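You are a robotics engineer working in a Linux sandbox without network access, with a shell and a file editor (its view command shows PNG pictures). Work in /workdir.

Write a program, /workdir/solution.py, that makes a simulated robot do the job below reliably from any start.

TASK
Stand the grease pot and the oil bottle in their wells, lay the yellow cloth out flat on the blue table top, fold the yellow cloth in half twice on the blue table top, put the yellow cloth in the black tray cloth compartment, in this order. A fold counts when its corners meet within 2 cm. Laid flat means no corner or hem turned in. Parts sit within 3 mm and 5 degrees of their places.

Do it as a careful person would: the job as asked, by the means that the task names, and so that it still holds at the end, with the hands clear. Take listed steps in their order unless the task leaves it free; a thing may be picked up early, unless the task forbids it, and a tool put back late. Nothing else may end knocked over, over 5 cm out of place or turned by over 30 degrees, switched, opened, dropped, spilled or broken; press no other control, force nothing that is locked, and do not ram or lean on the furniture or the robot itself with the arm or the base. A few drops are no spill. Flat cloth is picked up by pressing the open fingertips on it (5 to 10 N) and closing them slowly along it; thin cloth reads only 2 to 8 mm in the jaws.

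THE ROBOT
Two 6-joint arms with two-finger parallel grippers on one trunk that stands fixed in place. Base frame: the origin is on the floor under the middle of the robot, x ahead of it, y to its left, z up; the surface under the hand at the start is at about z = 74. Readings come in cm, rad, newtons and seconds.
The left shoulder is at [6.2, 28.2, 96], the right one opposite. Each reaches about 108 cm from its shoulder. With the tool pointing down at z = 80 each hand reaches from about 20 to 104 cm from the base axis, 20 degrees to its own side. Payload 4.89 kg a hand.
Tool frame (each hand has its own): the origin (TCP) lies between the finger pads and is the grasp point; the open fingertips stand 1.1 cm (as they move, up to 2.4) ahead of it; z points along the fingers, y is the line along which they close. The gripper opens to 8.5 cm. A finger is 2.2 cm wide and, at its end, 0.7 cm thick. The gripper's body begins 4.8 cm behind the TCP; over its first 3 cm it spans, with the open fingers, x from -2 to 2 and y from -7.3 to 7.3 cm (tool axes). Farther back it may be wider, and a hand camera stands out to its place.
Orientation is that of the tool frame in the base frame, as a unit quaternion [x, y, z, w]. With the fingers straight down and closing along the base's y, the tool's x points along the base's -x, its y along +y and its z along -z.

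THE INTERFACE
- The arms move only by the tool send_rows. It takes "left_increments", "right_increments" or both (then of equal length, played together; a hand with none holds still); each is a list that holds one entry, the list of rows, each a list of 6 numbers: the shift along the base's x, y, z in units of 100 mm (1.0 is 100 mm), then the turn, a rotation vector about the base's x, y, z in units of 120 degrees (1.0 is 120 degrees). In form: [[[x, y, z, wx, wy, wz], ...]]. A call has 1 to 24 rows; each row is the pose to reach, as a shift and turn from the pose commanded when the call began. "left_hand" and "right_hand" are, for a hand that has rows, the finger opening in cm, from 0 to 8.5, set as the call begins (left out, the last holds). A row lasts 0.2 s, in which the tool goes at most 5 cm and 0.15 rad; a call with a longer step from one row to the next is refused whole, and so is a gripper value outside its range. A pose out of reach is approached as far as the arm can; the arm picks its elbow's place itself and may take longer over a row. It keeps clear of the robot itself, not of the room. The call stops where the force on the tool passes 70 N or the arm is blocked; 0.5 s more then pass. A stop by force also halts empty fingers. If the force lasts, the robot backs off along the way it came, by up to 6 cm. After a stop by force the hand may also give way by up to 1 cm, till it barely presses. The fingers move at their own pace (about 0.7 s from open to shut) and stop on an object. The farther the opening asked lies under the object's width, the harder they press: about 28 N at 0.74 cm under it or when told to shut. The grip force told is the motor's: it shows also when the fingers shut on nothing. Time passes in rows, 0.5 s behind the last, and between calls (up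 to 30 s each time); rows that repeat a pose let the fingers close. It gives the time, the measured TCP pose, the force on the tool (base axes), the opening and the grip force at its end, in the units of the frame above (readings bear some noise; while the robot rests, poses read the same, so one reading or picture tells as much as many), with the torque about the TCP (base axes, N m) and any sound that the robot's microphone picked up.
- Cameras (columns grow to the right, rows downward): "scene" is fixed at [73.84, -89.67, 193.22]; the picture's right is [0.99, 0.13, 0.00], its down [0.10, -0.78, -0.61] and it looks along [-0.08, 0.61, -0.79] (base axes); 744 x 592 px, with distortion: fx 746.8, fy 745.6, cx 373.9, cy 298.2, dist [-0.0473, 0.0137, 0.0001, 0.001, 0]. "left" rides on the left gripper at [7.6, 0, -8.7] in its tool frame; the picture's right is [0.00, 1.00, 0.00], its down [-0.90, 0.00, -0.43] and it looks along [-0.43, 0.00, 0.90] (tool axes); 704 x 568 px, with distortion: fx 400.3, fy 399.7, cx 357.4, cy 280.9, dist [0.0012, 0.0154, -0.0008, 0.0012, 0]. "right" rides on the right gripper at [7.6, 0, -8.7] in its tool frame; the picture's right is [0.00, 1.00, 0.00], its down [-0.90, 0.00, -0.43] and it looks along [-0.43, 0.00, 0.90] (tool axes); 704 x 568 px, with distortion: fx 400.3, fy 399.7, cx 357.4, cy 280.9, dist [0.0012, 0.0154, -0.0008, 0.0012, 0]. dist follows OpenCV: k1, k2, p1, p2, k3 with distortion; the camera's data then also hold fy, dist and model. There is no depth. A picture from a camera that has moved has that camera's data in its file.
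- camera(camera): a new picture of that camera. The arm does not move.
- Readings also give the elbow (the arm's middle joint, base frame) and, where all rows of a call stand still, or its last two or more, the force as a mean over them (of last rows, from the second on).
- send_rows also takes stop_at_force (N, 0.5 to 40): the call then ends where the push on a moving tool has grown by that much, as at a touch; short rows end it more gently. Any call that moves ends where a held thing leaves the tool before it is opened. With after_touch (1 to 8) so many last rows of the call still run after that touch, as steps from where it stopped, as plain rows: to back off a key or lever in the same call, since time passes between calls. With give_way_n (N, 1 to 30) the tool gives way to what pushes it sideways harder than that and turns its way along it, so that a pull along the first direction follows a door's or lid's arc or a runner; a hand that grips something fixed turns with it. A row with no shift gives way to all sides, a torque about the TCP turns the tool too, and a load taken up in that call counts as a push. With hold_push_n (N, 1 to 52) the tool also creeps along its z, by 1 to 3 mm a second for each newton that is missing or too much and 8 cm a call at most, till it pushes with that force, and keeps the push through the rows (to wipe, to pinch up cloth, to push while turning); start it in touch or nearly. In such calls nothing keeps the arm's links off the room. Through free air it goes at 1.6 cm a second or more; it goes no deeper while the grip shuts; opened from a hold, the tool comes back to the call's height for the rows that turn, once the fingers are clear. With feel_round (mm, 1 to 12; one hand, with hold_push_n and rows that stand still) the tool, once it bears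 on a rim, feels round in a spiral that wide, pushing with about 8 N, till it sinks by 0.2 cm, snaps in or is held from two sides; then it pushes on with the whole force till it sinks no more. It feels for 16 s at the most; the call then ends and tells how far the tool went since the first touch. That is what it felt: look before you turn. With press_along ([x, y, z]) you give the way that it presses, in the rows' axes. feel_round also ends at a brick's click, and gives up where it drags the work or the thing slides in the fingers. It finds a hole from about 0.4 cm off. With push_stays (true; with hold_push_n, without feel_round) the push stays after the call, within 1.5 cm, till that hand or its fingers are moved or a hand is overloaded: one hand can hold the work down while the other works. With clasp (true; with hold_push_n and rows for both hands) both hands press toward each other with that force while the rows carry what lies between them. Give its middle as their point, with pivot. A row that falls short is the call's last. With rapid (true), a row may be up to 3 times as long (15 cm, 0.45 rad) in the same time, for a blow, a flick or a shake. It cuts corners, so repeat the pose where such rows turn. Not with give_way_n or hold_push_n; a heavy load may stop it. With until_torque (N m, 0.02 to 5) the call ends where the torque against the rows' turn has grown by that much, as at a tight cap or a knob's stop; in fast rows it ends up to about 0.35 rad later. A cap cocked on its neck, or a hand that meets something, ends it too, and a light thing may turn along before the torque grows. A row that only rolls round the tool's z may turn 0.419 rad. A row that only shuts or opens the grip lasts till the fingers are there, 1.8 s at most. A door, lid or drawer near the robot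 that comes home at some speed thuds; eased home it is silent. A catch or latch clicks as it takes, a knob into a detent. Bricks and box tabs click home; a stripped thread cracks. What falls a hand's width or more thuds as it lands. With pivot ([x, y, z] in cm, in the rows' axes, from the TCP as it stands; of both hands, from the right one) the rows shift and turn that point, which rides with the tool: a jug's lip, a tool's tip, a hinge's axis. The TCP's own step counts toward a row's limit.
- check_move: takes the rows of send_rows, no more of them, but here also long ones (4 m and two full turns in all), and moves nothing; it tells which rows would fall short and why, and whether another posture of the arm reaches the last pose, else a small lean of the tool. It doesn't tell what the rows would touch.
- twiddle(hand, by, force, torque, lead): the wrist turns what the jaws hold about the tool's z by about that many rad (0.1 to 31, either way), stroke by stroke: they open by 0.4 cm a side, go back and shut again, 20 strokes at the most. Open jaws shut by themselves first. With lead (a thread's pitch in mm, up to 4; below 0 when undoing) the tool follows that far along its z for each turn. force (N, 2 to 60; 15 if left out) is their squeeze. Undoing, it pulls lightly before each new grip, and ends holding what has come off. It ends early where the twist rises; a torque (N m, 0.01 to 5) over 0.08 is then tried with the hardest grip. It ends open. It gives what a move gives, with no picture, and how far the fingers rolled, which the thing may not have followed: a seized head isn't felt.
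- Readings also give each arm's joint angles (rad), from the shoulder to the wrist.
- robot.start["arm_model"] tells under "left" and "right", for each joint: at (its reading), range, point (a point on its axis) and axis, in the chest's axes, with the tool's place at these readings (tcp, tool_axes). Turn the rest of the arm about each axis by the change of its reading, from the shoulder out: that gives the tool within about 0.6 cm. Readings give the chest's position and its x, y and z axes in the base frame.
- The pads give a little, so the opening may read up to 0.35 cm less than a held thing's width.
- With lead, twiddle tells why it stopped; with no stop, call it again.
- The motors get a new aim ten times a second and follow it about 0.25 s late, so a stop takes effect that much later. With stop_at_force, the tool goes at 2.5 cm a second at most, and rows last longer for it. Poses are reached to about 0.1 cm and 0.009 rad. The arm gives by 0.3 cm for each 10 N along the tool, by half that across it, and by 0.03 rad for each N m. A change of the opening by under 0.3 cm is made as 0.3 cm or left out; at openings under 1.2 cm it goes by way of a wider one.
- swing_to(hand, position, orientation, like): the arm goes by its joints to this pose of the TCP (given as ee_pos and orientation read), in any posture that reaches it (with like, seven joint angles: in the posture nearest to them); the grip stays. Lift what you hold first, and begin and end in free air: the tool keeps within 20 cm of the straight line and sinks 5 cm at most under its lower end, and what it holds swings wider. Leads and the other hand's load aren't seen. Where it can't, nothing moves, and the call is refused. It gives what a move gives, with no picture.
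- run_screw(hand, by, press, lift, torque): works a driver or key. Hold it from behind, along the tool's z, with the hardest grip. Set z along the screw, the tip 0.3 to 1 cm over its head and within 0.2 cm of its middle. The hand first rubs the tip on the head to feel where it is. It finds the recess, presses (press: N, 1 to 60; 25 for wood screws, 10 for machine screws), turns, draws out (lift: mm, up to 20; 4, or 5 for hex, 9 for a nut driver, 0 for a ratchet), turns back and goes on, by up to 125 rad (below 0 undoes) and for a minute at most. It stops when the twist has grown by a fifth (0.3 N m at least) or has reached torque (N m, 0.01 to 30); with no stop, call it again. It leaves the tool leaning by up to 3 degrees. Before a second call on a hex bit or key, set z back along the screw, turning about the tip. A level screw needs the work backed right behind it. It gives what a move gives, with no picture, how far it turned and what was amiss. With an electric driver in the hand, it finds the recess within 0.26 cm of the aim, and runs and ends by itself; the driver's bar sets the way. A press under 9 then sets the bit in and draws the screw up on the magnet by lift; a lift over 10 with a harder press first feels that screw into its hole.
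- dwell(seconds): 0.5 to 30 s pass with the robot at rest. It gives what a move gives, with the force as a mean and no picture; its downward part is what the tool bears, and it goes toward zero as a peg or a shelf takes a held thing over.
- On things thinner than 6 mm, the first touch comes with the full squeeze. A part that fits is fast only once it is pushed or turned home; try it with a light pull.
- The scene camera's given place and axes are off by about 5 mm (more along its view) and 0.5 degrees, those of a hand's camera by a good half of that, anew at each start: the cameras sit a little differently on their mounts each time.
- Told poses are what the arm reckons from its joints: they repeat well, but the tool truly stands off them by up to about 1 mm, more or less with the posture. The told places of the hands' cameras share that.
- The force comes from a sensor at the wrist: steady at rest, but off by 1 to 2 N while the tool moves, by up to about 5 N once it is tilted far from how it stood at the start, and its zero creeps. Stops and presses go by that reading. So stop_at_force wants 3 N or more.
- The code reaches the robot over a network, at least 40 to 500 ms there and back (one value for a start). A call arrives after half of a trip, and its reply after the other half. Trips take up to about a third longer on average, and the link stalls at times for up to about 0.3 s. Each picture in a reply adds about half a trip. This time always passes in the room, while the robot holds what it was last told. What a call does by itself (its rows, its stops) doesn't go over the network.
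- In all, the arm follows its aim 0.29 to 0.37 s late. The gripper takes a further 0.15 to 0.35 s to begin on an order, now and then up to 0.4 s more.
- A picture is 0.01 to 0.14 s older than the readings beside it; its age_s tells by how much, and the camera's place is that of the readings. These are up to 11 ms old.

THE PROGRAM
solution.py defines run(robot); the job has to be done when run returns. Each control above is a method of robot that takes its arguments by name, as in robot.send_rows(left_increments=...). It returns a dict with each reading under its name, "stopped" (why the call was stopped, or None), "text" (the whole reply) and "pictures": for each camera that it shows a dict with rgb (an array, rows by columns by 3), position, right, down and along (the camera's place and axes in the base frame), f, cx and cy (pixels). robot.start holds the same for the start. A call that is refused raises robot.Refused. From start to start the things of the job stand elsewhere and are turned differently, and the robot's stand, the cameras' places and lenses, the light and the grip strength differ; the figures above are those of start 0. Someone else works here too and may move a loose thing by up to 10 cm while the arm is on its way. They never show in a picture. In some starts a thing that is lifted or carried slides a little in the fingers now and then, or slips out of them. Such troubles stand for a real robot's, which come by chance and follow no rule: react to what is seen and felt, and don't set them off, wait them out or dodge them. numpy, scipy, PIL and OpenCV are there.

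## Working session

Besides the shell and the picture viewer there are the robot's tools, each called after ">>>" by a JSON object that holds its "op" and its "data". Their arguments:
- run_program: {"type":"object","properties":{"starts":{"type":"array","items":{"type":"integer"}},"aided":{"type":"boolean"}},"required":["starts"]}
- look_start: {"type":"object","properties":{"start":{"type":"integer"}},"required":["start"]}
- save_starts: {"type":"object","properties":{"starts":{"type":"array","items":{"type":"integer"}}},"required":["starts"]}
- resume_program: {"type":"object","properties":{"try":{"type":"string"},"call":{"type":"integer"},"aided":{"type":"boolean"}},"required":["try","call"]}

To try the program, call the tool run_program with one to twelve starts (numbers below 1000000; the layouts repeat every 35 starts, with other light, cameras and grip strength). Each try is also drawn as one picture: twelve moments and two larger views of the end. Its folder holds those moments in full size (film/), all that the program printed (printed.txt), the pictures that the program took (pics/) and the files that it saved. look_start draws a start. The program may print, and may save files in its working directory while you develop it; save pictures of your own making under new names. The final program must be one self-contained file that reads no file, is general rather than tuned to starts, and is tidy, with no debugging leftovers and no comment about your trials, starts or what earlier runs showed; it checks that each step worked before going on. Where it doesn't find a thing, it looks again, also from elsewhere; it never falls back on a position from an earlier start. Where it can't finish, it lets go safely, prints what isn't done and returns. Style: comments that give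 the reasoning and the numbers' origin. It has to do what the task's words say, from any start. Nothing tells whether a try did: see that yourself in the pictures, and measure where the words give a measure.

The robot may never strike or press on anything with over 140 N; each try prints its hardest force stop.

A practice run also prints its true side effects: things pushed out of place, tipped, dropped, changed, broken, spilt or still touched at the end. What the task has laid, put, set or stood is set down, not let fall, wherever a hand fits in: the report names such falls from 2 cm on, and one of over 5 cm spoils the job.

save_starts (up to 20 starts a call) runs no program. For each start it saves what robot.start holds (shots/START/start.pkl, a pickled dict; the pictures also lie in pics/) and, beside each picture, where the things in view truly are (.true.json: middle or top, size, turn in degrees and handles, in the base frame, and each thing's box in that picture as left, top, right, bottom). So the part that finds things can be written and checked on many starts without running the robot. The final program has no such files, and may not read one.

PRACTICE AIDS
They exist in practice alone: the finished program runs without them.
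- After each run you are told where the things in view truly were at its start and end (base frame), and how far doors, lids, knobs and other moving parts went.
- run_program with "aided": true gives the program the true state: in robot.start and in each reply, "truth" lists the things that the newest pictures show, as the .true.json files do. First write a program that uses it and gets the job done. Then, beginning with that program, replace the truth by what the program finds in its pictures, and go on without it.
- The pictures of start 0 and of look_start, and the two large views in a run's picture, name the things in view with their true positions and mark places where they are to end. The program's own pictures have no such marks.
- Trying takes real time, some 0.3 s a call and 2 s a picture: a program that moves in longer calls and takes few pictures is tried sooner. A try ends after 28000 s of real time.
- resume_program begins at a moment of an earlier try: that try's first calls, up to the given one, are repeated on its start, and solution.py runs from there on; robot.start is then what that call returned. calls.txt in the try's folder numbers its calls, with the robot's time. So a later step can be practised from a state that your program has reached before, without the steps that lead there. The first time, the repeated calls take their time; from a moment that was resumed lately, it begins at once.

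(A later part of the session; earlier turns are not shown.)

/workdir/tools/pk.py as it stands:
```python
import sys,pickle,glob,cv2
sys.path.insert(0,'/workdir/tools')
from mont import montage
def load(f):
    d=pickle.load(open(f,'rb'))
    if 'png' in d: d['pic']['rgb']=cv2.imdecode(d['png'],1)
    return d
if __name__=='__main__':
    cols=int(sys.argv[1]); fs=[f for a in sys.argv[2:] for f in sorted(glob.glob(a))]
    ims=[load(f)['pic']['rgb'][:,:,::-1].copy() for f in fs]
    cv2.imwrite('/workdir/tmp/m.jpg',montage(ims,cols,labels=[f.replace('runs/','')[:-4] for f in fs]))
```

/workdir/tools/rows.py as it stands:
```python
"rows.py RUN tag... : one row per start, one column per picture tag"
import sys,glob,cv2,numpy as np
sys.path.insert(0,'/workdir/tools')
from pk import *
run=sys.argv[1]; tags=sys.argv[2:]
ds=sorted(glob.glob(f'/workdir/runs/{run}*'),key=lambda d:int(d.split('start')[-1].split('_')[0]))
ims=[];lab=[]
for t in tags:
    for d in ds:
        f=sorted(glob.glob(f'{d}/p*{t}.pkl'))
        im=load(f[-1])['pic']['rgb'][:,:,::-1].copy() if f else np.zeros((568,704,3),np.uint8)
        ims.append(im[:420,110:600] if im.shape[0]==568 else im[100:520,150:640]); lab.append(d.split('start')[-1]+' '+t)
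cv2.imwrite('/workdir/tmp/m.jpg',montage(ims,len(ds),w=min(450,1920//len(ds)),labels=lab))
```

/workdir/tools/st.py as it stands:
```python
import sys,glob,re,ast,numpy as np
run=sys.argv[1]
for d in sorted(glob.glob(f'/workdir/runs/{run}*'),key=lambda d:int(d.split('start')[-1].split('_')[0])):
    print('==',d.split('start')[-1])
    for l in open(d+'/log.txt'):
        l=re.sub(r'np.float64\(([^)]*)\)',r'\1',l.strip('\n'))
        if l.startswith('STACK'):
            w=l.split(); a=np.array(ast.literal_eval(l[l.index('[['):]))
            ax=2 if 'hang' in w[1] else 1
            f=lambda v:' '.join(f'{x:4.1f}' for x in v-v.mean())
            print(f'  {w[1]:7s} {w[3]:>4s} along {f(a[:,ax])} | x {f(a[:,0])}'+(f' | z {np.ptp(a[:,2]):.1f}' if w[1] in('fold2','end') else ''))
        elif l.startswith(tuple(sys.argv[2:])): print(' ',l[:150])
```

>>> {"op": "run_program", "data": {"starts": [8,43,78,113,148,183,218,253,288,323,358,393], "aided": true}}

```text
start 8: the program ran to its end; ended at 170 s after 95 calls; force stops 0; side effects: none; picture: runs/016_start8/film.png
truly, at the start (base frame, cm): grease pot middle [80.8, 28.7, 76.7], turned -154.0 degrees; oil bottle middle [78.1, 16.1, 78.2], turned 113.0 degrees; yellow cloth middle [65.0, -6.3, 76.1], its own corners [[70.3, -15.7, 75.8], [66.1, -4.8, 74.1], [67.4, 5.9, 74.5], [52.6, -9.9, 74.1]], 25% lying open; blue table top top [64.8, -1.3, 74.0], turned 90.0 degrees; black tray cloth compartment top [52.0, 22.2, 74.4], turned 90.0 degrees; brown carton right bottom flap middle [38.3, 75.0, 74.5], turned to -0.0 degrees (shut 90.0, open 0.0); brown carton back bottom flap middle [37.9, 78.0, 75.1], turned to 0.0 degrees (shut 90.0, open 0.0); red tape gun middle [50.2, 54.4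, 76.9], turned 10.0 degrees; brown carton back wall middle [46.8, 78.0, 75.1], turned to 178.0 degrees (shut 90.0, open 0.0); brown carton back top flap middle [55.7, 78.0, 75.1], turned to 0.0 degrees (shut 90.0, open 0.0); order label middle [69.3, 72.0, 81.5], turned -90.0 degrees; brown carton front bottom flap middle [37.9, 94.0, 74.2], turned to 0.0 degrees (shut 90.0, open 0.0); brown carton left bottom flap middle [38.3, 97.0, 74.8], turned to 0.0 degrees (shut 90.0, open 0.0); copper choke middle [66.5, -48.5, 75.8], turned -90.0 degrees; copper choke middle [59.5, -48.5, 75.8], turned -90.0 degrees; thumb nut middle [74.0, -48.5, 76.3], turned -90.0 degrees
truly, at the end (base frame, cm): grease pot middle [80.8, 28.7, 76.7], turned -154.0 degrees; oil bottle middle [78.1, 16.1, 78.2], turned 113.0 degrees; yellow cloth middle [51.7, 21.9, 75.3], its own corners [[45.6, 13.3, 74.9], [45.3, 14.0, 74.8], [44.7, 13.9, 74.6], [45.4, 15.4, 75.1]], 24% lying open; blue table top top [64.8, -1.3, 74.0], turned 90.0 degrees; black tray cloth compartment top [52.1, 22.2, 74.4], turned 90.0 degrees; black tray middle [48.8, 22.2, 75.5], turned -90.0 degrees; copper choke middle [59.5, -48.5, 75.8], turned -90.0 degrees; red tape gun middle [50.2, 54.4, 76.9], turned 10.0 degrees; brush clip middle [59.5, -54.7, 75.5], turned -90.0 degrees; motor bearing middle [59.5, -61.0, 75.3], turned -90.0 degrees
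truly, parts that move: brown carton right bottom flap turns from 90 (shut) to 0 (open) degrees: -0 at the start, -0 to -0 on the way, -0 at the end; brown carton back bottom flap turns from 90 (shut) to 0 (open) degrees: 0 at the start, 0 to 0 on the way, 0 at the end; brown carton back wall turns from 90 (shut) to 0 (open) degrees: 178 at the start, 178 to 178 on the way, 178 at the end; brown carton back top flap turns from 90 (shut) to 0 (open) degrees: 0 at the start, 0 to 0 on the way, 0 at the end; brown carton front bottom flap turns from 90 (shut) to 0 (open) degrees: 0 at the start, 0 to 0 on the way, 0 at the end; brown carton left bottom flap turns from 90 (shut) to 0 (open) degrees: 0 at the start, 0 to 0 on the way, 0 at the end

start 43: the program ran to its end; ended at 171 s after 96 calls; force stops 0; side effects: none; picture: runs/016_start43/film.png
truly, at the start (base frame, cm): grease pot middle [80.8, 28.7, 76.7], turned -154.0 degrees; oil bottle middle [78.1, 16.1, 78.2], turned 113.0 degrees; yellow cloth middle [65.0, -6.3, 76.1], its own corners [[70.3, -15.7, 75.8], [66.1, -4.8, 74.1], [67.4, 5.9, 74.5], [52.6, -9.9, 74.1]], 25% lying open; blue table top top [64.8, -1.3, 74.0], turned 90.0 degrees; black tray cloth compartment top [52.0, 22.2, 74.4], turned 90.0 degrees; black tray middle [48.8, 22.2, 75.5], turned -90.0 degrees; red tape gun middle [50.2, 54.4, 76.9], turned 10.0 degrees
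truly, at the end (base frame, cm): grease pot middle [80.8, 28.7, 76.7], turned -154.0 degrees; oil bottle middle [78.1, 16.1, 78.2], turned 113.0 degrees; yellow cloth middle [52.3, 21.8, 75.1], its own corners [[46.4, 12.9, 74.5], [45.6, 13.5, 74.9], [49.3, 14.8, 74.5], [48.3, 14.7, 75.4]], 25% lying open; blue table top top [64.8, -1.3, 74.0], turned 90.0 degrees; black tray cloth compartment top [52.0, 22.2, 74.4], turned 90.0 degrees; black tray middle [48.8, 22.2, 75.5], turned -90.0 degrees; copper choke middle [59.5, -48.5, 75.8], turned -90.0 degrees; red tape gun middle [50.2, 54.4, 76.9], turned 10.0 degrees; brush clip middle [59.5, -54.7, 75.5], turned -90.0 degrees; motor bearing middle [59.5, -61.0, 75.3], turned -90.0 degrees

start 78: the program ran to its end; ended at 162 s after 96 calls; force stops 0; side effects: none; picture: runs/016_start78/film.png
truly, at the start (base frame, cm): grease pot middle [80.8, 28.7, 76.7], turned -154.0 degrees; oil bottle middle [78.1, 16.1, 78.2], turned 113.0 degrees; yellow cloth middle [65.0, -6.2, 76.1], its own corners [[70.4, -15.7, 75.8], [66.1, -4.8, 74.1], [67.4, 5.9, 74.5], [52.6, -9.9, 74.1]], 25% lying open; blue table top top [64.8, -1.3, 74.0], turned 90.0 degrees; black tray cloth compartment top [52.0, 22.2, 74.4], turned 90.0 degrees; black tray middle [48.8, 22.2, 75.5], turned -90.0 degrees; red tape gun middle [50.2, 54.4, 76.9], turned 10.0 degrees
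truly, at the end (base frame, cm): grease pot middle [80.8, 28.7, 76.7], turned -154.0 degrees; oil bottle middle [78.1, 16.1, 78.2], turned 113.0 degrees; yellow cloth middle [51.1, 21.7, 75.4], its own corners [[45.6, 12.6, 74.8], [46.0, 13.5, 74.9], [44.9, 13.4, 74.5], [45.7, 15.6, 75.0]], 24% lying open; blue table top top [64.8, -1.3, 74.0], turned 90.0 degrees; black tray cloth compartment top [52.0, 22.2, 74.4], turned 90.0 degrees; black tray middle [48.8, 22.2, 75.5], turned -90.0 degrees; copper choke middle [59.5, -48.5, 75.8], turned -90.0 degrees; red tape gun middle [50.2, 54.4, 76.9], turned 10.0 degrees; brush clip middle [59.5, -54.7, 75.5], turned -90.0 degrees; motor bearing middle [59.5, -61.0, 75.3], turned -90.0 degrees

start 113: the program ran to its end; ended at 188 s after 98 calls; force stops 0; side effects: none; picture: runs/016_start113/film.png
truly, at the start (base frame, cm): grease pot middle [80.8, 28.7, 76.7], turned -154.0 degrees; oil bottle middle [78.1, 16.1, 78.2], turned 113.0 degrees; yellow cloth middle [65.0, -6.3, 76.1], its own corners [[70.3, -15.7, 75.8], [66.1, -4.8, 74.1], [67.4, 5.9, 74.5], [52.6, -9.9, 74.1]], 25% lying open; blue table top top [64.8, -1.3, 74.0], turned 90.0 degrees; black tray cloth compartment top [52.0, 22.2, 74.4], turned 90.0 degrees; red tape gun middle [50.2, 54.4, 76.9], turned 10.0 degrees; black tray middle [48.8, 22.2, 75.5], turned -90.0 degrees; order label middle [69.3, 72.0, 81.5], turned -90.0 degrees; copper choke middle [59.5, -48.5, 75.8], turned -90.0 degrees
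truly, at the end (base frame, cm): grease pot middle [80.8, 28.7, 76.7], turned -154.0 degrees; oil bottle middle [78.1, 16.1, 78.2], turned 113.0 degrees; yellow cloth middle [52.2, 18.8, 75.8], its own corners [[54.3, 5.5, 74.1], [54.0, 8.2, 74.3], [48.4, 14.1, 74.5], [42.4, 15.7, 74.5]], 31% lying open; blue table top top [64.8, -1.3, 74.0], turned 90.0 degrees; black tray cloth compartment top [52.0, 22.2, 74.4], turned 90.0 degrees; black tray middle [48.8, 22.2, 75.5], turned -90.0 degrees; copper choke middle [59.5, -48.5, 75.8], turned -90.0 degrees; red tape gun middle [50.2, 54.4, 76.9], turned 10.0 degrees; brush clip middle [59.5, -54.7, 75.5], turned -90.0 degrees; motor bearing middle [59.5, -61.0, 75.3], turned -90.0 degrees
truly, parts that move: brown carton right top flap turns from 90 (shut) to 0 (open) degrees: -0 at the start, -0 to -0 on the way, -0 at the end; brown carton right wall turns from 90 (shut) to 0 (open) degrees: 2 at the start, 2 to 2 on the way, 2 at the end

start 148: the program ran to its end; ended at 177 s after 107 calls; force stops 0; side effects: none; picture: runs/016_start148/film.png
truly, at the start (base frame, cm): grease pot middle [80.8, 28.7, 76.7], turned -154.0 degrees; oil bottle middle [78.1, 16.1, 78.2], turned 113.0 degrees; yellow cloth middle [65.0, -6.3, 76.1], its own corners [[70.3, -15.7, 75.8], [66.1, -4.8, 74.1], [67.4, 5.9, 74.5], [52.6, -9.9, 74.1]], 25% lying open; blue table top top [64.8, -1.3, 74.0], turned 90.0 degrees; black tray cloth compartment top [52.0, 22.2, 74.4], turned 90.0 degrees; black tray middle [48.8, 22.2, 75.5], turned -90.0 degrees; red tape gun middle [50.2, 54.4, 76.9], turned 10.0 degrees
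truly, at the end (base frame, cm): grease pot middle [80.8, 28.7, 76.7], turned -154.0 degrees; oil bottle middle [78.1, 16.1, 78.2], turned 113.0 degrees; yellow cloth middle [51.6, 21.4, 75.0], its own corners [[44.6, 13.1, 74.5], [47.2, 13.7, 74.7], [42.1, 16.1, 74.5], [44.7, 14.3, 74.7]], 26% lying open; blue table top top [64.8, -1.3, 74.0], turned 90.0 degrees; black tray cloth compartment top [52.0, 22.2, 74.4], turned 90.0 degrees; black tray middle [48.8, 22.2, 75.5], turned -90.0 degrees; copper choke middle [59.5, -48.5, 75.8], turned -90.0 degrees; red tape gun middle [50.2, 54.4, 76.9], turned 10.0 degrees; brush clip middle [59.5, -54.7, 75.5], turned -90.0 degrees; motor bearing middle [59.5, -61.0, 75.3], turned -90.0 degrees

start 183: the program ran to its end; ended at 174 s after 96 calls; force stops 0; side effects: none; picture: runs/016_start183/film.png
truly, at the start (base frame, cm): grease pot middle [80.8, 28.7, 76.7], turned -154.0 degrees; oil bottle middle [78.1, 16.1, 78.2], turned 113.0 degrees; yellow cloth middle [65.0, -6.3, 76.1], its own corners [[70.3, -15.7, 75.8], [66.1, -4.8, 74.1], [67.4, 5.9, 74.5], [52.6, -9.9, 74.1]], 25% lying open; blue table top top [64.8, -1.3, 74.0], turned 90.0 degrees; black tray cloth compartment top [52.0, 22.2, 74.4], turned 90.0 degrees; black tray middle [48.8, 22.2, 75.5], turned -90.0 degrees; red tape gun middle [50.2, 54.4, 76.9], turned 10.0 degrees; copper choke middle [59.5, -48.5, 75.8], turned -90.0 degrees
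truly, at the end (base frame, cm): grease pot middle [80.8, 28.7, 76.7], turned -154.0 degrees; oil bottle middle [78.1, 16.1, 78.2], turned 113.0 degrees; yellow cloth middle [52.7, 22.5, 75.6], its own corners [[47.4, 13.3, 74.6], [49.2, 14.6, 75.6], [48.1, 16.5, 74.5], [47.4, 14.7, 75.0]], 23% lying open; blue table top top [64.8, -1.3, 74.0], turned 90.0 degrees; black tray cloth compartment top [52.0, 22.2, 74.4], turned 90.0 degrees; black tray middle [48.8, 22.2, 75.5], turned -90.0 degrees; red tape gun middle [50.2, 54.4, 76.9], turned 10.0 degrees; copper choke middle [59.5, -48.5, 75.8], turned -90.0 degrees; brush clip middle [59.5, -54.7, 75.5], turned -90.0 degrees; motor bearing middle [59.5, -61.0, 75.3], turned -90.0 degrees

start 218: the program ran to its end; ended at 169 s after 95 calls; force stops 0; side effects: none; picture: runs/016_start218/film.png
truly, at the start (base frame, cm): grease pot middle [80.8, 28.7, 76.7], turned -154.0 degrees; oil bottle middle [78.1, 16.1, 78.2], turned 113.0 degrees; yellow cloth middle [65.0, -6.3, 76.1], its own corners [[70.3, -15.7, 75.8], [66.1, -4.8, 74.1], [67.4, 5.9, 74.5], [52.6, -9.9, 74.1]], 25% lying open; blue table top top [64.8, -1.3, 74.0], turned 90.0 degrees; black tray cloth compartment top [52.0, 22.2, 74.4], turned 90.0 degrees; red tape gun middle [50.2, 54.4, 76.9], turned 10.0 degrees; copper choke middle [66.5, -48.5, 75.8], turned -90.0 degrees; copper choke middle [59.5, -48.5, 75.8], turned -90.0 degrees; thumb nut middle [74.0, -48.5, 76.3], turned -90.0 degrees; order label middle [69.3, 72.0, 81.5], turned -90.0 degrees; black tray middle [48.8, 22.2, 75.5], turned -90.0 degrees; motor brush middle [66.5, -54.7, 75.7], turned -90.0 degrees; thumb nut middle [74.0, -54.5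, 76.3], turned -90.0 degrees; brush clip middle [59.5, -54.7, 75.5], turned -90.0 degrees; label feeder middle [71.9, 72.0, 77.7], turned -90.0 degrees
truly, at the end (base frame, cm): grease pot middle [80.8, 28.7, 76.7], turned -154.0 degrees; oil bottle middle [78.1, 16.1, 78.2], turned 113.0 degrees; yellow cloth middle [51.5, 22.4, 75.2], its own corners [[45.4, 13.4, 74.5], [44.8, 14.8, 74.7], [43.9, 14.7, 74.5], [45.9, 15.7, 75.0]], 25% lying open; blue table top top [64.8, -1.3, 74.0], turned 90.0 degrees; black tray cloth compartment top [52.1, 22.2, 74.4], turned 90.0 degrees; black tray middle [48.8, 22.2, 75.5], turned -90.0 degrees; copper choke middle [59.5, -48.5, 75.8], turned -90.0 degrees; red tape gun middle [50.2, 54.4, 76.9], turned 10.0 degrees; brush clip middle [59.5, -54.7, 75.5], turned -90.0 degrees; motor bearing middle [59.5, -61.0, 75.3], turned -90.0 degrees

start 253: the program ran to its end; ended at 199 s after 108 calls; force stops 0; side effects: none; picture: runs/016_start253/film.png
truly, at the start (base frame, cm): grease pot middle [80.8, 28.7, 76.7], turned -154.0 degrees; oil bottle middle [78.1, 16.1, 78.2], turned 113.0 degrees; yellow cloth middle [65.0, -6.3, 76.1], its own corners [[70.3, -15.7, 75.8], [66.1, -4.8, 74.1], [67.4, 5.9, 74.5], [52.6, -9.9, 74.1]], 25% lying open; blue table top top [64.8, -1.3, 74.0], turned 90.0 degrees; black tray cloth compartment top [52.0, 22.2, 74.4], turned 90.0 degrees; red tape gun middle [50.2, 54.4, 76.9], turned 10.0 degrees; black tray middle [48.8, 22.2, 75.5], turned -90.0 degrees; order label middle [69.3, 72.0, 81.5], turned -90.0 degrees; label feeder middle [71.9, 72.0, 77.7], turned -90.0 degrees; copper choke middle [59.5, -48.5, 75.8], turned -90.0 degrees
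truly, at the end (base frame, cm): grease pot middle [80.8, 28.7, 76.7], turned -154.0 degrees; oil bottle middle [78.1, 16.1, 78.2], turned 113.0 degrees; yellow cloth middle [51.8, 22.4, 75.5], its own corners [[44.6, 14.3, 74.6], [44.2, 16.2, 74.6], [46.2, 17.2, 74.5], [45.1, 15.5, 76.0]], 23% lying open; black tray cloth compartment top [52.1, 22.2, 74.4], turned 90.0 degrees; black tray middle [48.8, 22.2, 75.5], turned -90.0 degrees; red tape gun middle [50.2, 54.4, 76.9], turned 10.0 degrees; copper choke middle [59.5, -48.5, 75.8], turned -90.0 degrees; brush clip middle [59.5, -54.7, 75.5], turned -90.0 degrees; motor bearing middle [59.5, -61.0, 75.3], turned -90.0 degrees

start 288: the program ran to its end; ended at 178 s after 95 calls; force stops 0; side effects: none; picture: runs/016_start288/film.png
truly, at the start (base frame, cm): grease pot middle [80.8, 28.7, 76.7], turned -154.0 degrees; oil bottle middle [78.1, 16.1, 78.2], turned 113.0 degrees; yellow cloth middle [65.0, -6.2, 76.1], its own corners [[70.4, -15.7, 75.8], [66.1, -4.8, 74.1], [67.4, 5.9, 74.5], [52.6, -9.9, 74.1]], 25% lying open; blue table top top [64.8, -1.3, 74.0], turned 90.0 degrees; black tray cloth compartment top [52.0, 22.2, 74.4], turned 90.0 degrees; black tray middle [48.8, 22.2, 75.5], turned -90.0 degrees; red tape gun middle [50.2, 54.4, 76.9], turned 10.0 degrees
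truly, at the end (base frame, cm): grease pot middle [80.8, 28.7, 76.7], turned -154.0 degrees; oil bottle middle [78.1, 16.1, 78.2], turned 113.0 degrees; yellow cloth middle [51.8, 22.7, 75.9], its own corners [[46.4, 15.9, 74.5], [47.1, 16.2, 75.8], [44.2, 18.1, 74.7], [46.7, 15.8, 76.6]], 22% lying open; blue table top top [64.8, -1.3, 74.0], turned 90.0 degrees; black tray cloth compartment top [52.0, 22.2, 74.4], turned 90.0 degrees; black tray middle [48.8, 22.2, 75.5], turned -90.0 degrees; red tape gun middle [50.2, 54.4, 76.9], turned 10.0 degrees; copper choke middle [59.5, -48.5, 75.8], turned -90.0 degrees; brush clip middle [59.5, -54.7, 75.5], turned -90.0 degrees; motor bearing middle [59.5, -61.0, 75.3], turned -90.0 degrees
truly, parts that move: brown carton right wall turns from 90 (shut) to 0 (open) degrees: 2 at the start, 2 to 2 on the way, 2 at the end

start 323: the program ran to its end; ended at 194 s after 96 calls; force stops 0; side effects: none; picture: runs/016_start323/film.png
truly, at the start (base frame, cm): grease pot middle [80.8, 28.7, 76.7], turned -154.0 degrees; oil bottle middle [78.1, 16.1, 78.2], turned 113.0 degrees; yellow cloth middle [65.0, -6.2, 76.1], its own corners [[70.4, -15.7, 75.8], [66.1, -4.8, 74.1], [67.4, 5.9, 74.5], [52.6, -9.9, 74.1]], 25% lying open; blue table top top [64.8, -1.3, 74.0], turned 90.0 degrees; black tray cloth compartment top [52.0, 22.2, 74.4], turned 90.0 degrees; black tray middle [48.8, 22.2, 75.5], turned -90.0 degrees; red tape gun middle [50.2, 54.4, 76.9], turned 10.0 degrees; copper choke middle [66.5, -48.5, 75.8], turned -90.0 degrees; copper choke middle [59.5, -48.5, 75.8], turned -90.0 degrees; thumb nut middle [74.0, -48.5, 76.3], turned -90.0 degrees
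truly, at the end (base frame, cm): grease pot middle [80.8, 28.7, 76.7], turned -154.0 degrees; oil bottle middle [78.1, 16.1, 78.2], turned 113.0 degrees; yellow cloth middle [52.4, 23.0, 75.5], its own corners [[46.1, 13.7, 74.5], [46.1, 15.5, 74.5], [45.5, 18.2, 74.5], [46.9, 15.4, 74.8]], 23% lying open; blue table top top [64.8, -1.3, 74.0], turned 90.0 degrees; black tray cloth compartment top [52.0, 22.2, 74.4], turned 90.0 degrees; black tray middle [48.8, 22.2, 75.5], turned -90.0 degrees; copper choke middle [59.5, -48.5, 75.8], turned -90.0 degrees; red tape gun middle [50.2, 54.4, 76.9], turned 10.0 degrees; brush clip middle [59.5, -54.7, 75.5], turned -90.0 degrees; motor bearing middle [59.5, -61.0, 75.3], turned -90.0 degrees

start 358: the program ran to its end; ended at 198 s after 95 calls; force stops 0; side effects: none; picture: runs/016_start358/film.png
truly, at the start (base frame, cm): grease pot middle [80.8, 28.7, 76.7], turned -154.0 degrees; oil bottle middle [78.1, 16.1, 78.2], turned 113.0 degrees; yellow cloth middle [65.0, -6.2, 76.1], its own corners [[70.4, -15.7, 75.8], [66.1, -4.8, 74.1], [67.4, 5.9, 74.5], [52.6, -9.9, 74.1]], 25% lying open; blue table top top [64.8, -1.3, 74.0], turned 90.0 degrees; black tray cloth compartment top [52.0, 22.2, 74.4], turned 90.0 degrees; black tray middle [48.8, 22.2, 75.5], turned -90.0 degrees; red tape gun middle [50.2, 54.4, 76.9], turned 10.0 degrees
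truly, at the end (base frame, cm): grease pot middle [80.8, 28.7, 76.7], turned -154.0 degrees; oil bottle middle [78.1, 16.1, 78.2], turned 113.0 degrees; yellow cloth middle [51.4, 21.7, 74.9], its own corners [[44.1, 13.4, 74.8], [43.8, 14.0, 74.8], [43.5, 14.1, 74.5], [44.4, 16.0, 75.0]], 26% lying open; blue table top top [64.8, -1.3, 74.0], turned 90.0 degrees; black tray cloth compartment top [52.0, 22.2, 74.4], turned 90.0 degrees; black tray middle [48.8, 22.2, 75.5], turned -90.0 degrees; copper choke middle [59.5, -48.5, 75.8], turned -90.0 degrees; red tape gun middle [50.2, 54.4, 76.9], turned 10.0 degrees; brush clip middle [59.5, -54.7, 75.5], turned -90.0 degrees; motor bearing middle [59.5, -61.0, 75.3], turned -90.0 degrees

start 393: the program ran to its end; ended at 188 s after 103 calls; force stops 0; side effects: none; picture: runs/016_start393/film.png
truly, at the start (base frame, cm): grease pot middle [80.8, 28.7, 76.7], turned -154.0 degrees; oil bottle middle [78.1, 16.1, 78.2], turned 113.0 degrees; yellow cloth middle [65.0, -6.3, 76.1], its own corners [[70.3, -15.7, 75.8], [66.1, -4.8, 74.1], [67.4, 5.9, 74.5], [52.6, -9.9, 74.1]], 25% lying open; blue table top top [64.8, -1.3, 74.0], turned 90.0 degrees; black tray cloth compartment top [52.0, 22.2, 74.4], turned 90.0 degrees; red tape gun middle [50.2, 54.4, 76.9], turned 10.0 degrees; black tray middle [48.8, 22.2, 75.5], turned -90.0 degrees; order label middle [69.3, 72.0, 81.5], turned -90.0 degrees; copper choke middle [59.5, -48.5, 75.8], turned -90.0 degrees
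truly, at the end (base frame, cm): grease pot middle [80.8, 28.7, 76.7], turned -154.0 degrees; oil bottle middle [78.1, 16.1, 78.2], turned 113.0 degrees; yellow cloth middle [52.9, 23.0, 75.3], its own corners [[46.1, 16.3, 74.8], [46.4, 15.5, 74.6], [47.1, 14.9, 74.5], [46.4, 14.9, 74.5]], 24% lying open; blue table top top [64.8, -1.3, 74.0], turned 90.0 degrees; black tray cloth compartment top [52.1, 22.2, 74.4], turned 90.0 degrees; black tray middle [48.8, 22.2, 75.5], turned -90.0 degrees; red tape gun middle [50.2, 54.4, 76.9], turned 10.0 degrees; copper choke middle [59.5, -48.5, 75.8], turned -90.0 degrees; brush clip middle [59.5, -54.7, 75.5], turned -90.0 degrees; motor bearing middle [59.5, -61.0, 75.3], turned -90.0 degrees
```

```bash
cd /workdir; python3 tools/st.py 016 PULLED REGRIP SQUARE MARGIN | grep -v hang3; python3 tools/rows.py 016 left_pinched2 left_packet0 left_squaredA left_regrip left_end0
```

```text
== 8
  PULLED IN 2.5 0 [-4.7, -4.2, 3.9, 4.5] 0.77 10.3
  hang2    2.4 along  0.3 -0.3 -1.0  0.9 | x -0.3  0.2 -0.3  0.6
  fold2    2.4 along  1.1 -0.4 -1.2  0.6 | x -0.6  0.6 -0.1  0.1 | z 0.5
  SQUARE fence 1.9
  sqA      2.6 along  1.2 -0.2 -1.3  0.3 | x -0.6  0.7  0.1 -0.1
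  REGRIP 0 0.43 9.5
  end      2.1 along -0.2 -0.2 -0.8  1.2 | x -0.5  0.0  0.3  0.1 | z 0.5
  MARGIN 1.4
== 43
  PULLED IN 4.0 -0.5 [-5.7, -5.3, 4.5, 5.0] 0.4 5.7
  hang2    2.8 along  0.0 -0.3 -0.8  1.0 | x -0.9 -0.3 -0.1  1.2
  fold2    1.8 along  0.3 -0.2 -0.9  0.8 | x -0.7 -0.0  0.2  0.6 | z 0.4
  SQUARE fence 1.7
  sqA      1.6 along  0.5 -0.1 -0.8  0.4 | x -0.7 -0.0  0.2  0.5
  REGRIP 0 0.75 20.3
  end      3.9 along  0.8 -0.5 -1.1  0.7 | x  1.9 -1.8 -1.0  0.9 | z 0.9
  MARGIN 1.0
== 78
  PULLED IN 2.5 -0.25 [-4.5, -3.9, 3.7, 4.7] 0.53 6.1
  hang2    3.8 along  0.1 -0.5 -1.0  1.2 | x -1.0 -0.1 -0.2  1.3
  fold2    2.5 along  0.3 -0.4 -1.1  1.2 | x -0.6  0.2 -0.3  0.6 | z 0.5
  SQUARE fence 2.3
  sqA      2.1 along  0.5 -0.0 -1.2  0.7 | x -0.8  0.6 -0.1  0.2
  REGRIP 0.9 0.29 37.7
  end      3.0 along -0.4 -0.3 -1.2  1.8 | x -0.7  0.5  0.0  0.1 | z 0.5
  MARGIN 0.7
== 113
  PULLED IN 4.0 0 [-5.0, -4.6, 4.4, 4.8] 0.55 15.2
  hang2    2.7 along -0.4  0.9 -1.4  1.0 | x  0.1 -0.7  0.5  0.0
  fold2    2.5 along  0.0  0.8 -1.6  0.7 | x  0.5 -0.3  0.2 -0.5 | z 0.4
  SQUARE fence 2.3
  sqA      2.4 along  0.1  0.8 -1.5  0.6 | x  0.5 -0.3  0.4 -0.7
  REGRIP 0.9 0.22 23.1
  end     15.7 along  3.2 -2.7 -5.4  4.8 | x -1.4  4.2  4.5 -7.4 | z 0.4
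  MARGIN -6.4
== 148
  PULLED IN 2.5 -0.5 [-4.4, -4.1, 3.7, 4.6] 0.35 23.4
  hang2    3.2 along  0.1 -0.3 -0.7  0.9 | x -0.8  0.1 -0.2  1.0
  fold2    1.9 along  0.4 -0.4 -0.9  1.0 | x -0.6  0.4 -0.0  0.2 | z 0.5
  SQUARE fence 1.9
  sqA      1.8 along  0.8 -0.1 -1.0  0.2 | x -0.3  0.9 -0.1 -0.4
  REGRIP 0 0.33 23.3
  end      5.5 along  1.1 -1.1 -0.8  0.8 | x -2.5  2.5 -0.2  0.1 | z 0.4
  MARGIN 2.2
  SQUARE fence 1.8
  sqB      5.6 along  1.8 -0.6 -1.2 -0.0 | x -2.6  2.5 -0.0  0.1
== 183
  PULLED IN 4.0 -0.25 [-5.4, -5.0, 4.3, 4.9] 0.32 31.6
  hang2    2.4 along  0.3  0.3 -1.2  0.5 | x -0.7 -0.1 -0.2  0.8
  fold2    2.3 along  0.8  0.3 -1.4  0.3 | x -0.5  0.2  0.2  0.1 | z 0.3
  SQUARE fence 1.7
  sqA      2.4 along  0.9  0.3 -1.3  0.2 | x -0.5  0.2  0.4 -0.0
  REGRIP 0 0.59 25.6
  end      3.3 along  1.7 -0.2 -1.5 -0.1 | x  0.1  1.2 -0.6 -0.6 | z 1.1
  MARGIN 1.4
== 218
  PULLED IN 2.5 0 [-4.5, -4.1, 3.8, 4.5] 0.67 14.8
  hang2    2.9 along -0.0 -0.1 -0.9  1.2 | x -0.6  0.2 -0.3  0.6
  fold2    2.1 along  0.3  0.1 -1.2  0.8 | x -0.5 -0.0  0.2  0.4 | z 0.5
  SQUARE pin 1.6
  sqA      1.9 along  0.5  0.1 -1.2  0.5 | x -0.7  0.0  0.1  0.5
  REGRIP 0.9 0.29 44.4
  end      2.4 along  0.0  0.1 -1.2  1.1 | x -1.1 -0.2  0.4  0.9 | z 0.5
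  MARGIN 1.5
== 253
  PULLED IN 4.0 -0.5 [-5.6, -5.2, 4.5, 5.1] 0.53 39.3
  hang2    3.0 along  0.2 -0.2 -0.9  1.0 | x -0.8 -0.1  0.0  0.9
  fold2    1.9 along  0.6 -0.3 -1.1  0.7 | x -0.3  0.7 -0.4  0.1 | z 0.4
  SQUARE pin 1.4
  sqA      1.9 along  0.8 -0.1 -1.1  0.4 | x -0.4  0.7 -0.4  0.1
  REGRIP 0.9 0.35 38.8
  end      3.0 along  1.1  0.1 -1.8  0.6 | x  0.8 -0.6 -0.4  0.2 | z 0.5
  MARGIN 3.4
  SQUARE pin 1.9
  sqB      3.3 along  1.4  0.4 -1.5 -0.3 | x  1.2 -0.8 -0.4  0.1
== 288
  PULLED IN 2.5 -0.25 [-4.5, -4.1, 3.7, 4.4] 0.68 3.8
  hang2    3.9 along  0.0 -0.4 -1.0  1.3 | x -0.8  0.3  0.4  0.2
  fold2    2.4 along  0.2 -0.1 -1.2  1.2 | x -0.3  0.4  0.2 -0.2 | z 0.2
  SQUARE pin 1.9
  sqA      1.8 along  0.4  0.0 -1.1  0.6 | x -0.4  0.5  0.2 -0.3
  REGRIP 0 0.6 18.2
  end      3.9 along  1.6 -0.3 -0.6 -0.7 | x -1.9  1.0  0.3  0.6 | z 2.1
  MARGIN 3.9
== 323
  PULLED IN 4.0 0 [-4.9, -4.4, 4.8, 4.9] 1.04 39.2
  hang2    2.9 along  1.0  0.3 -1.5  0.4 | x -1.0 -0.1  0.1  1.0
  fold2    2.8 along  1.1  0.3 -1.6  0.2 | x -0.5  0.3  0.1  0.1 | z 0.5
  SQUARE pin 1.3
  sqA      2.5 along  1.1  0.2 -1.4  0.1 | x -0.6  0.3  0.2  0.0
  REGRIP 0 0.77 30.2
  end      4.5 along  2.5 -0.2 -2.0 -0.3 | x -0.7 -0.1 -0.1  0.8 | z 0.3
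  MARGIN 1.8
== 358
  PULLED IN 2.5 -0.5 [-4.5, -3.9, 3.7, 4.4] 0.36 25.6
  hang2    3.3 along  0.2 -0.3 -0.8  1.0 | x -0.8 -0.1 -0.0  1.0
  fold2    2.1 along  0.6 -0.4 -1.1  1.0 | x -0.6  0.3  0.1  0.2 | z 0.5
  SQUARE pin 1.7
  sqA      2.0 along  0.7 -0.2 -1.1  0.6 | x -0.6  0.2  0.2  0.1
  REGRIP 0.9 0.32 4.4
  end      2.6 along -0.3 -0.4 -1.0  1.6 | x -0.5 -0.2  0.1  0.5 | z 0.5
  MARGIN 1.5
== 393
  PULLED IN 4.0 -0.25 [-5.2, -4.8, 4.4, 4.5] 0.55 31.9
  hang2    3.2 along  0.9  0.4 -1.2 -0.1 | x -0.7 -0.2  0.3  0.6
  fold2    2.0 along  1.0  0.3 -1.0 -0.2 | x -0.3  0.4 -0.1 -0.0 | z 0.4
  SQUARE pin 0.4
  sqA      2.0 along  0.9  0.2 -1.1 -0.2 | x -0.1  0.4 -0.1 -0.2
  REGRIP 0.9 0.81 38.8
  end      2.0 along -0.8 -0.1  0.9  0.1 | x  0.6 -0.1 -0.4 -0.1 | z 0.4
  MARGIN 3.0
  SQUARE pin 0.4
  sqB      1.7 along -0.5  0.1  0.9 -0.5 | x  0.6 -0.1 -0.4 -0.1
```

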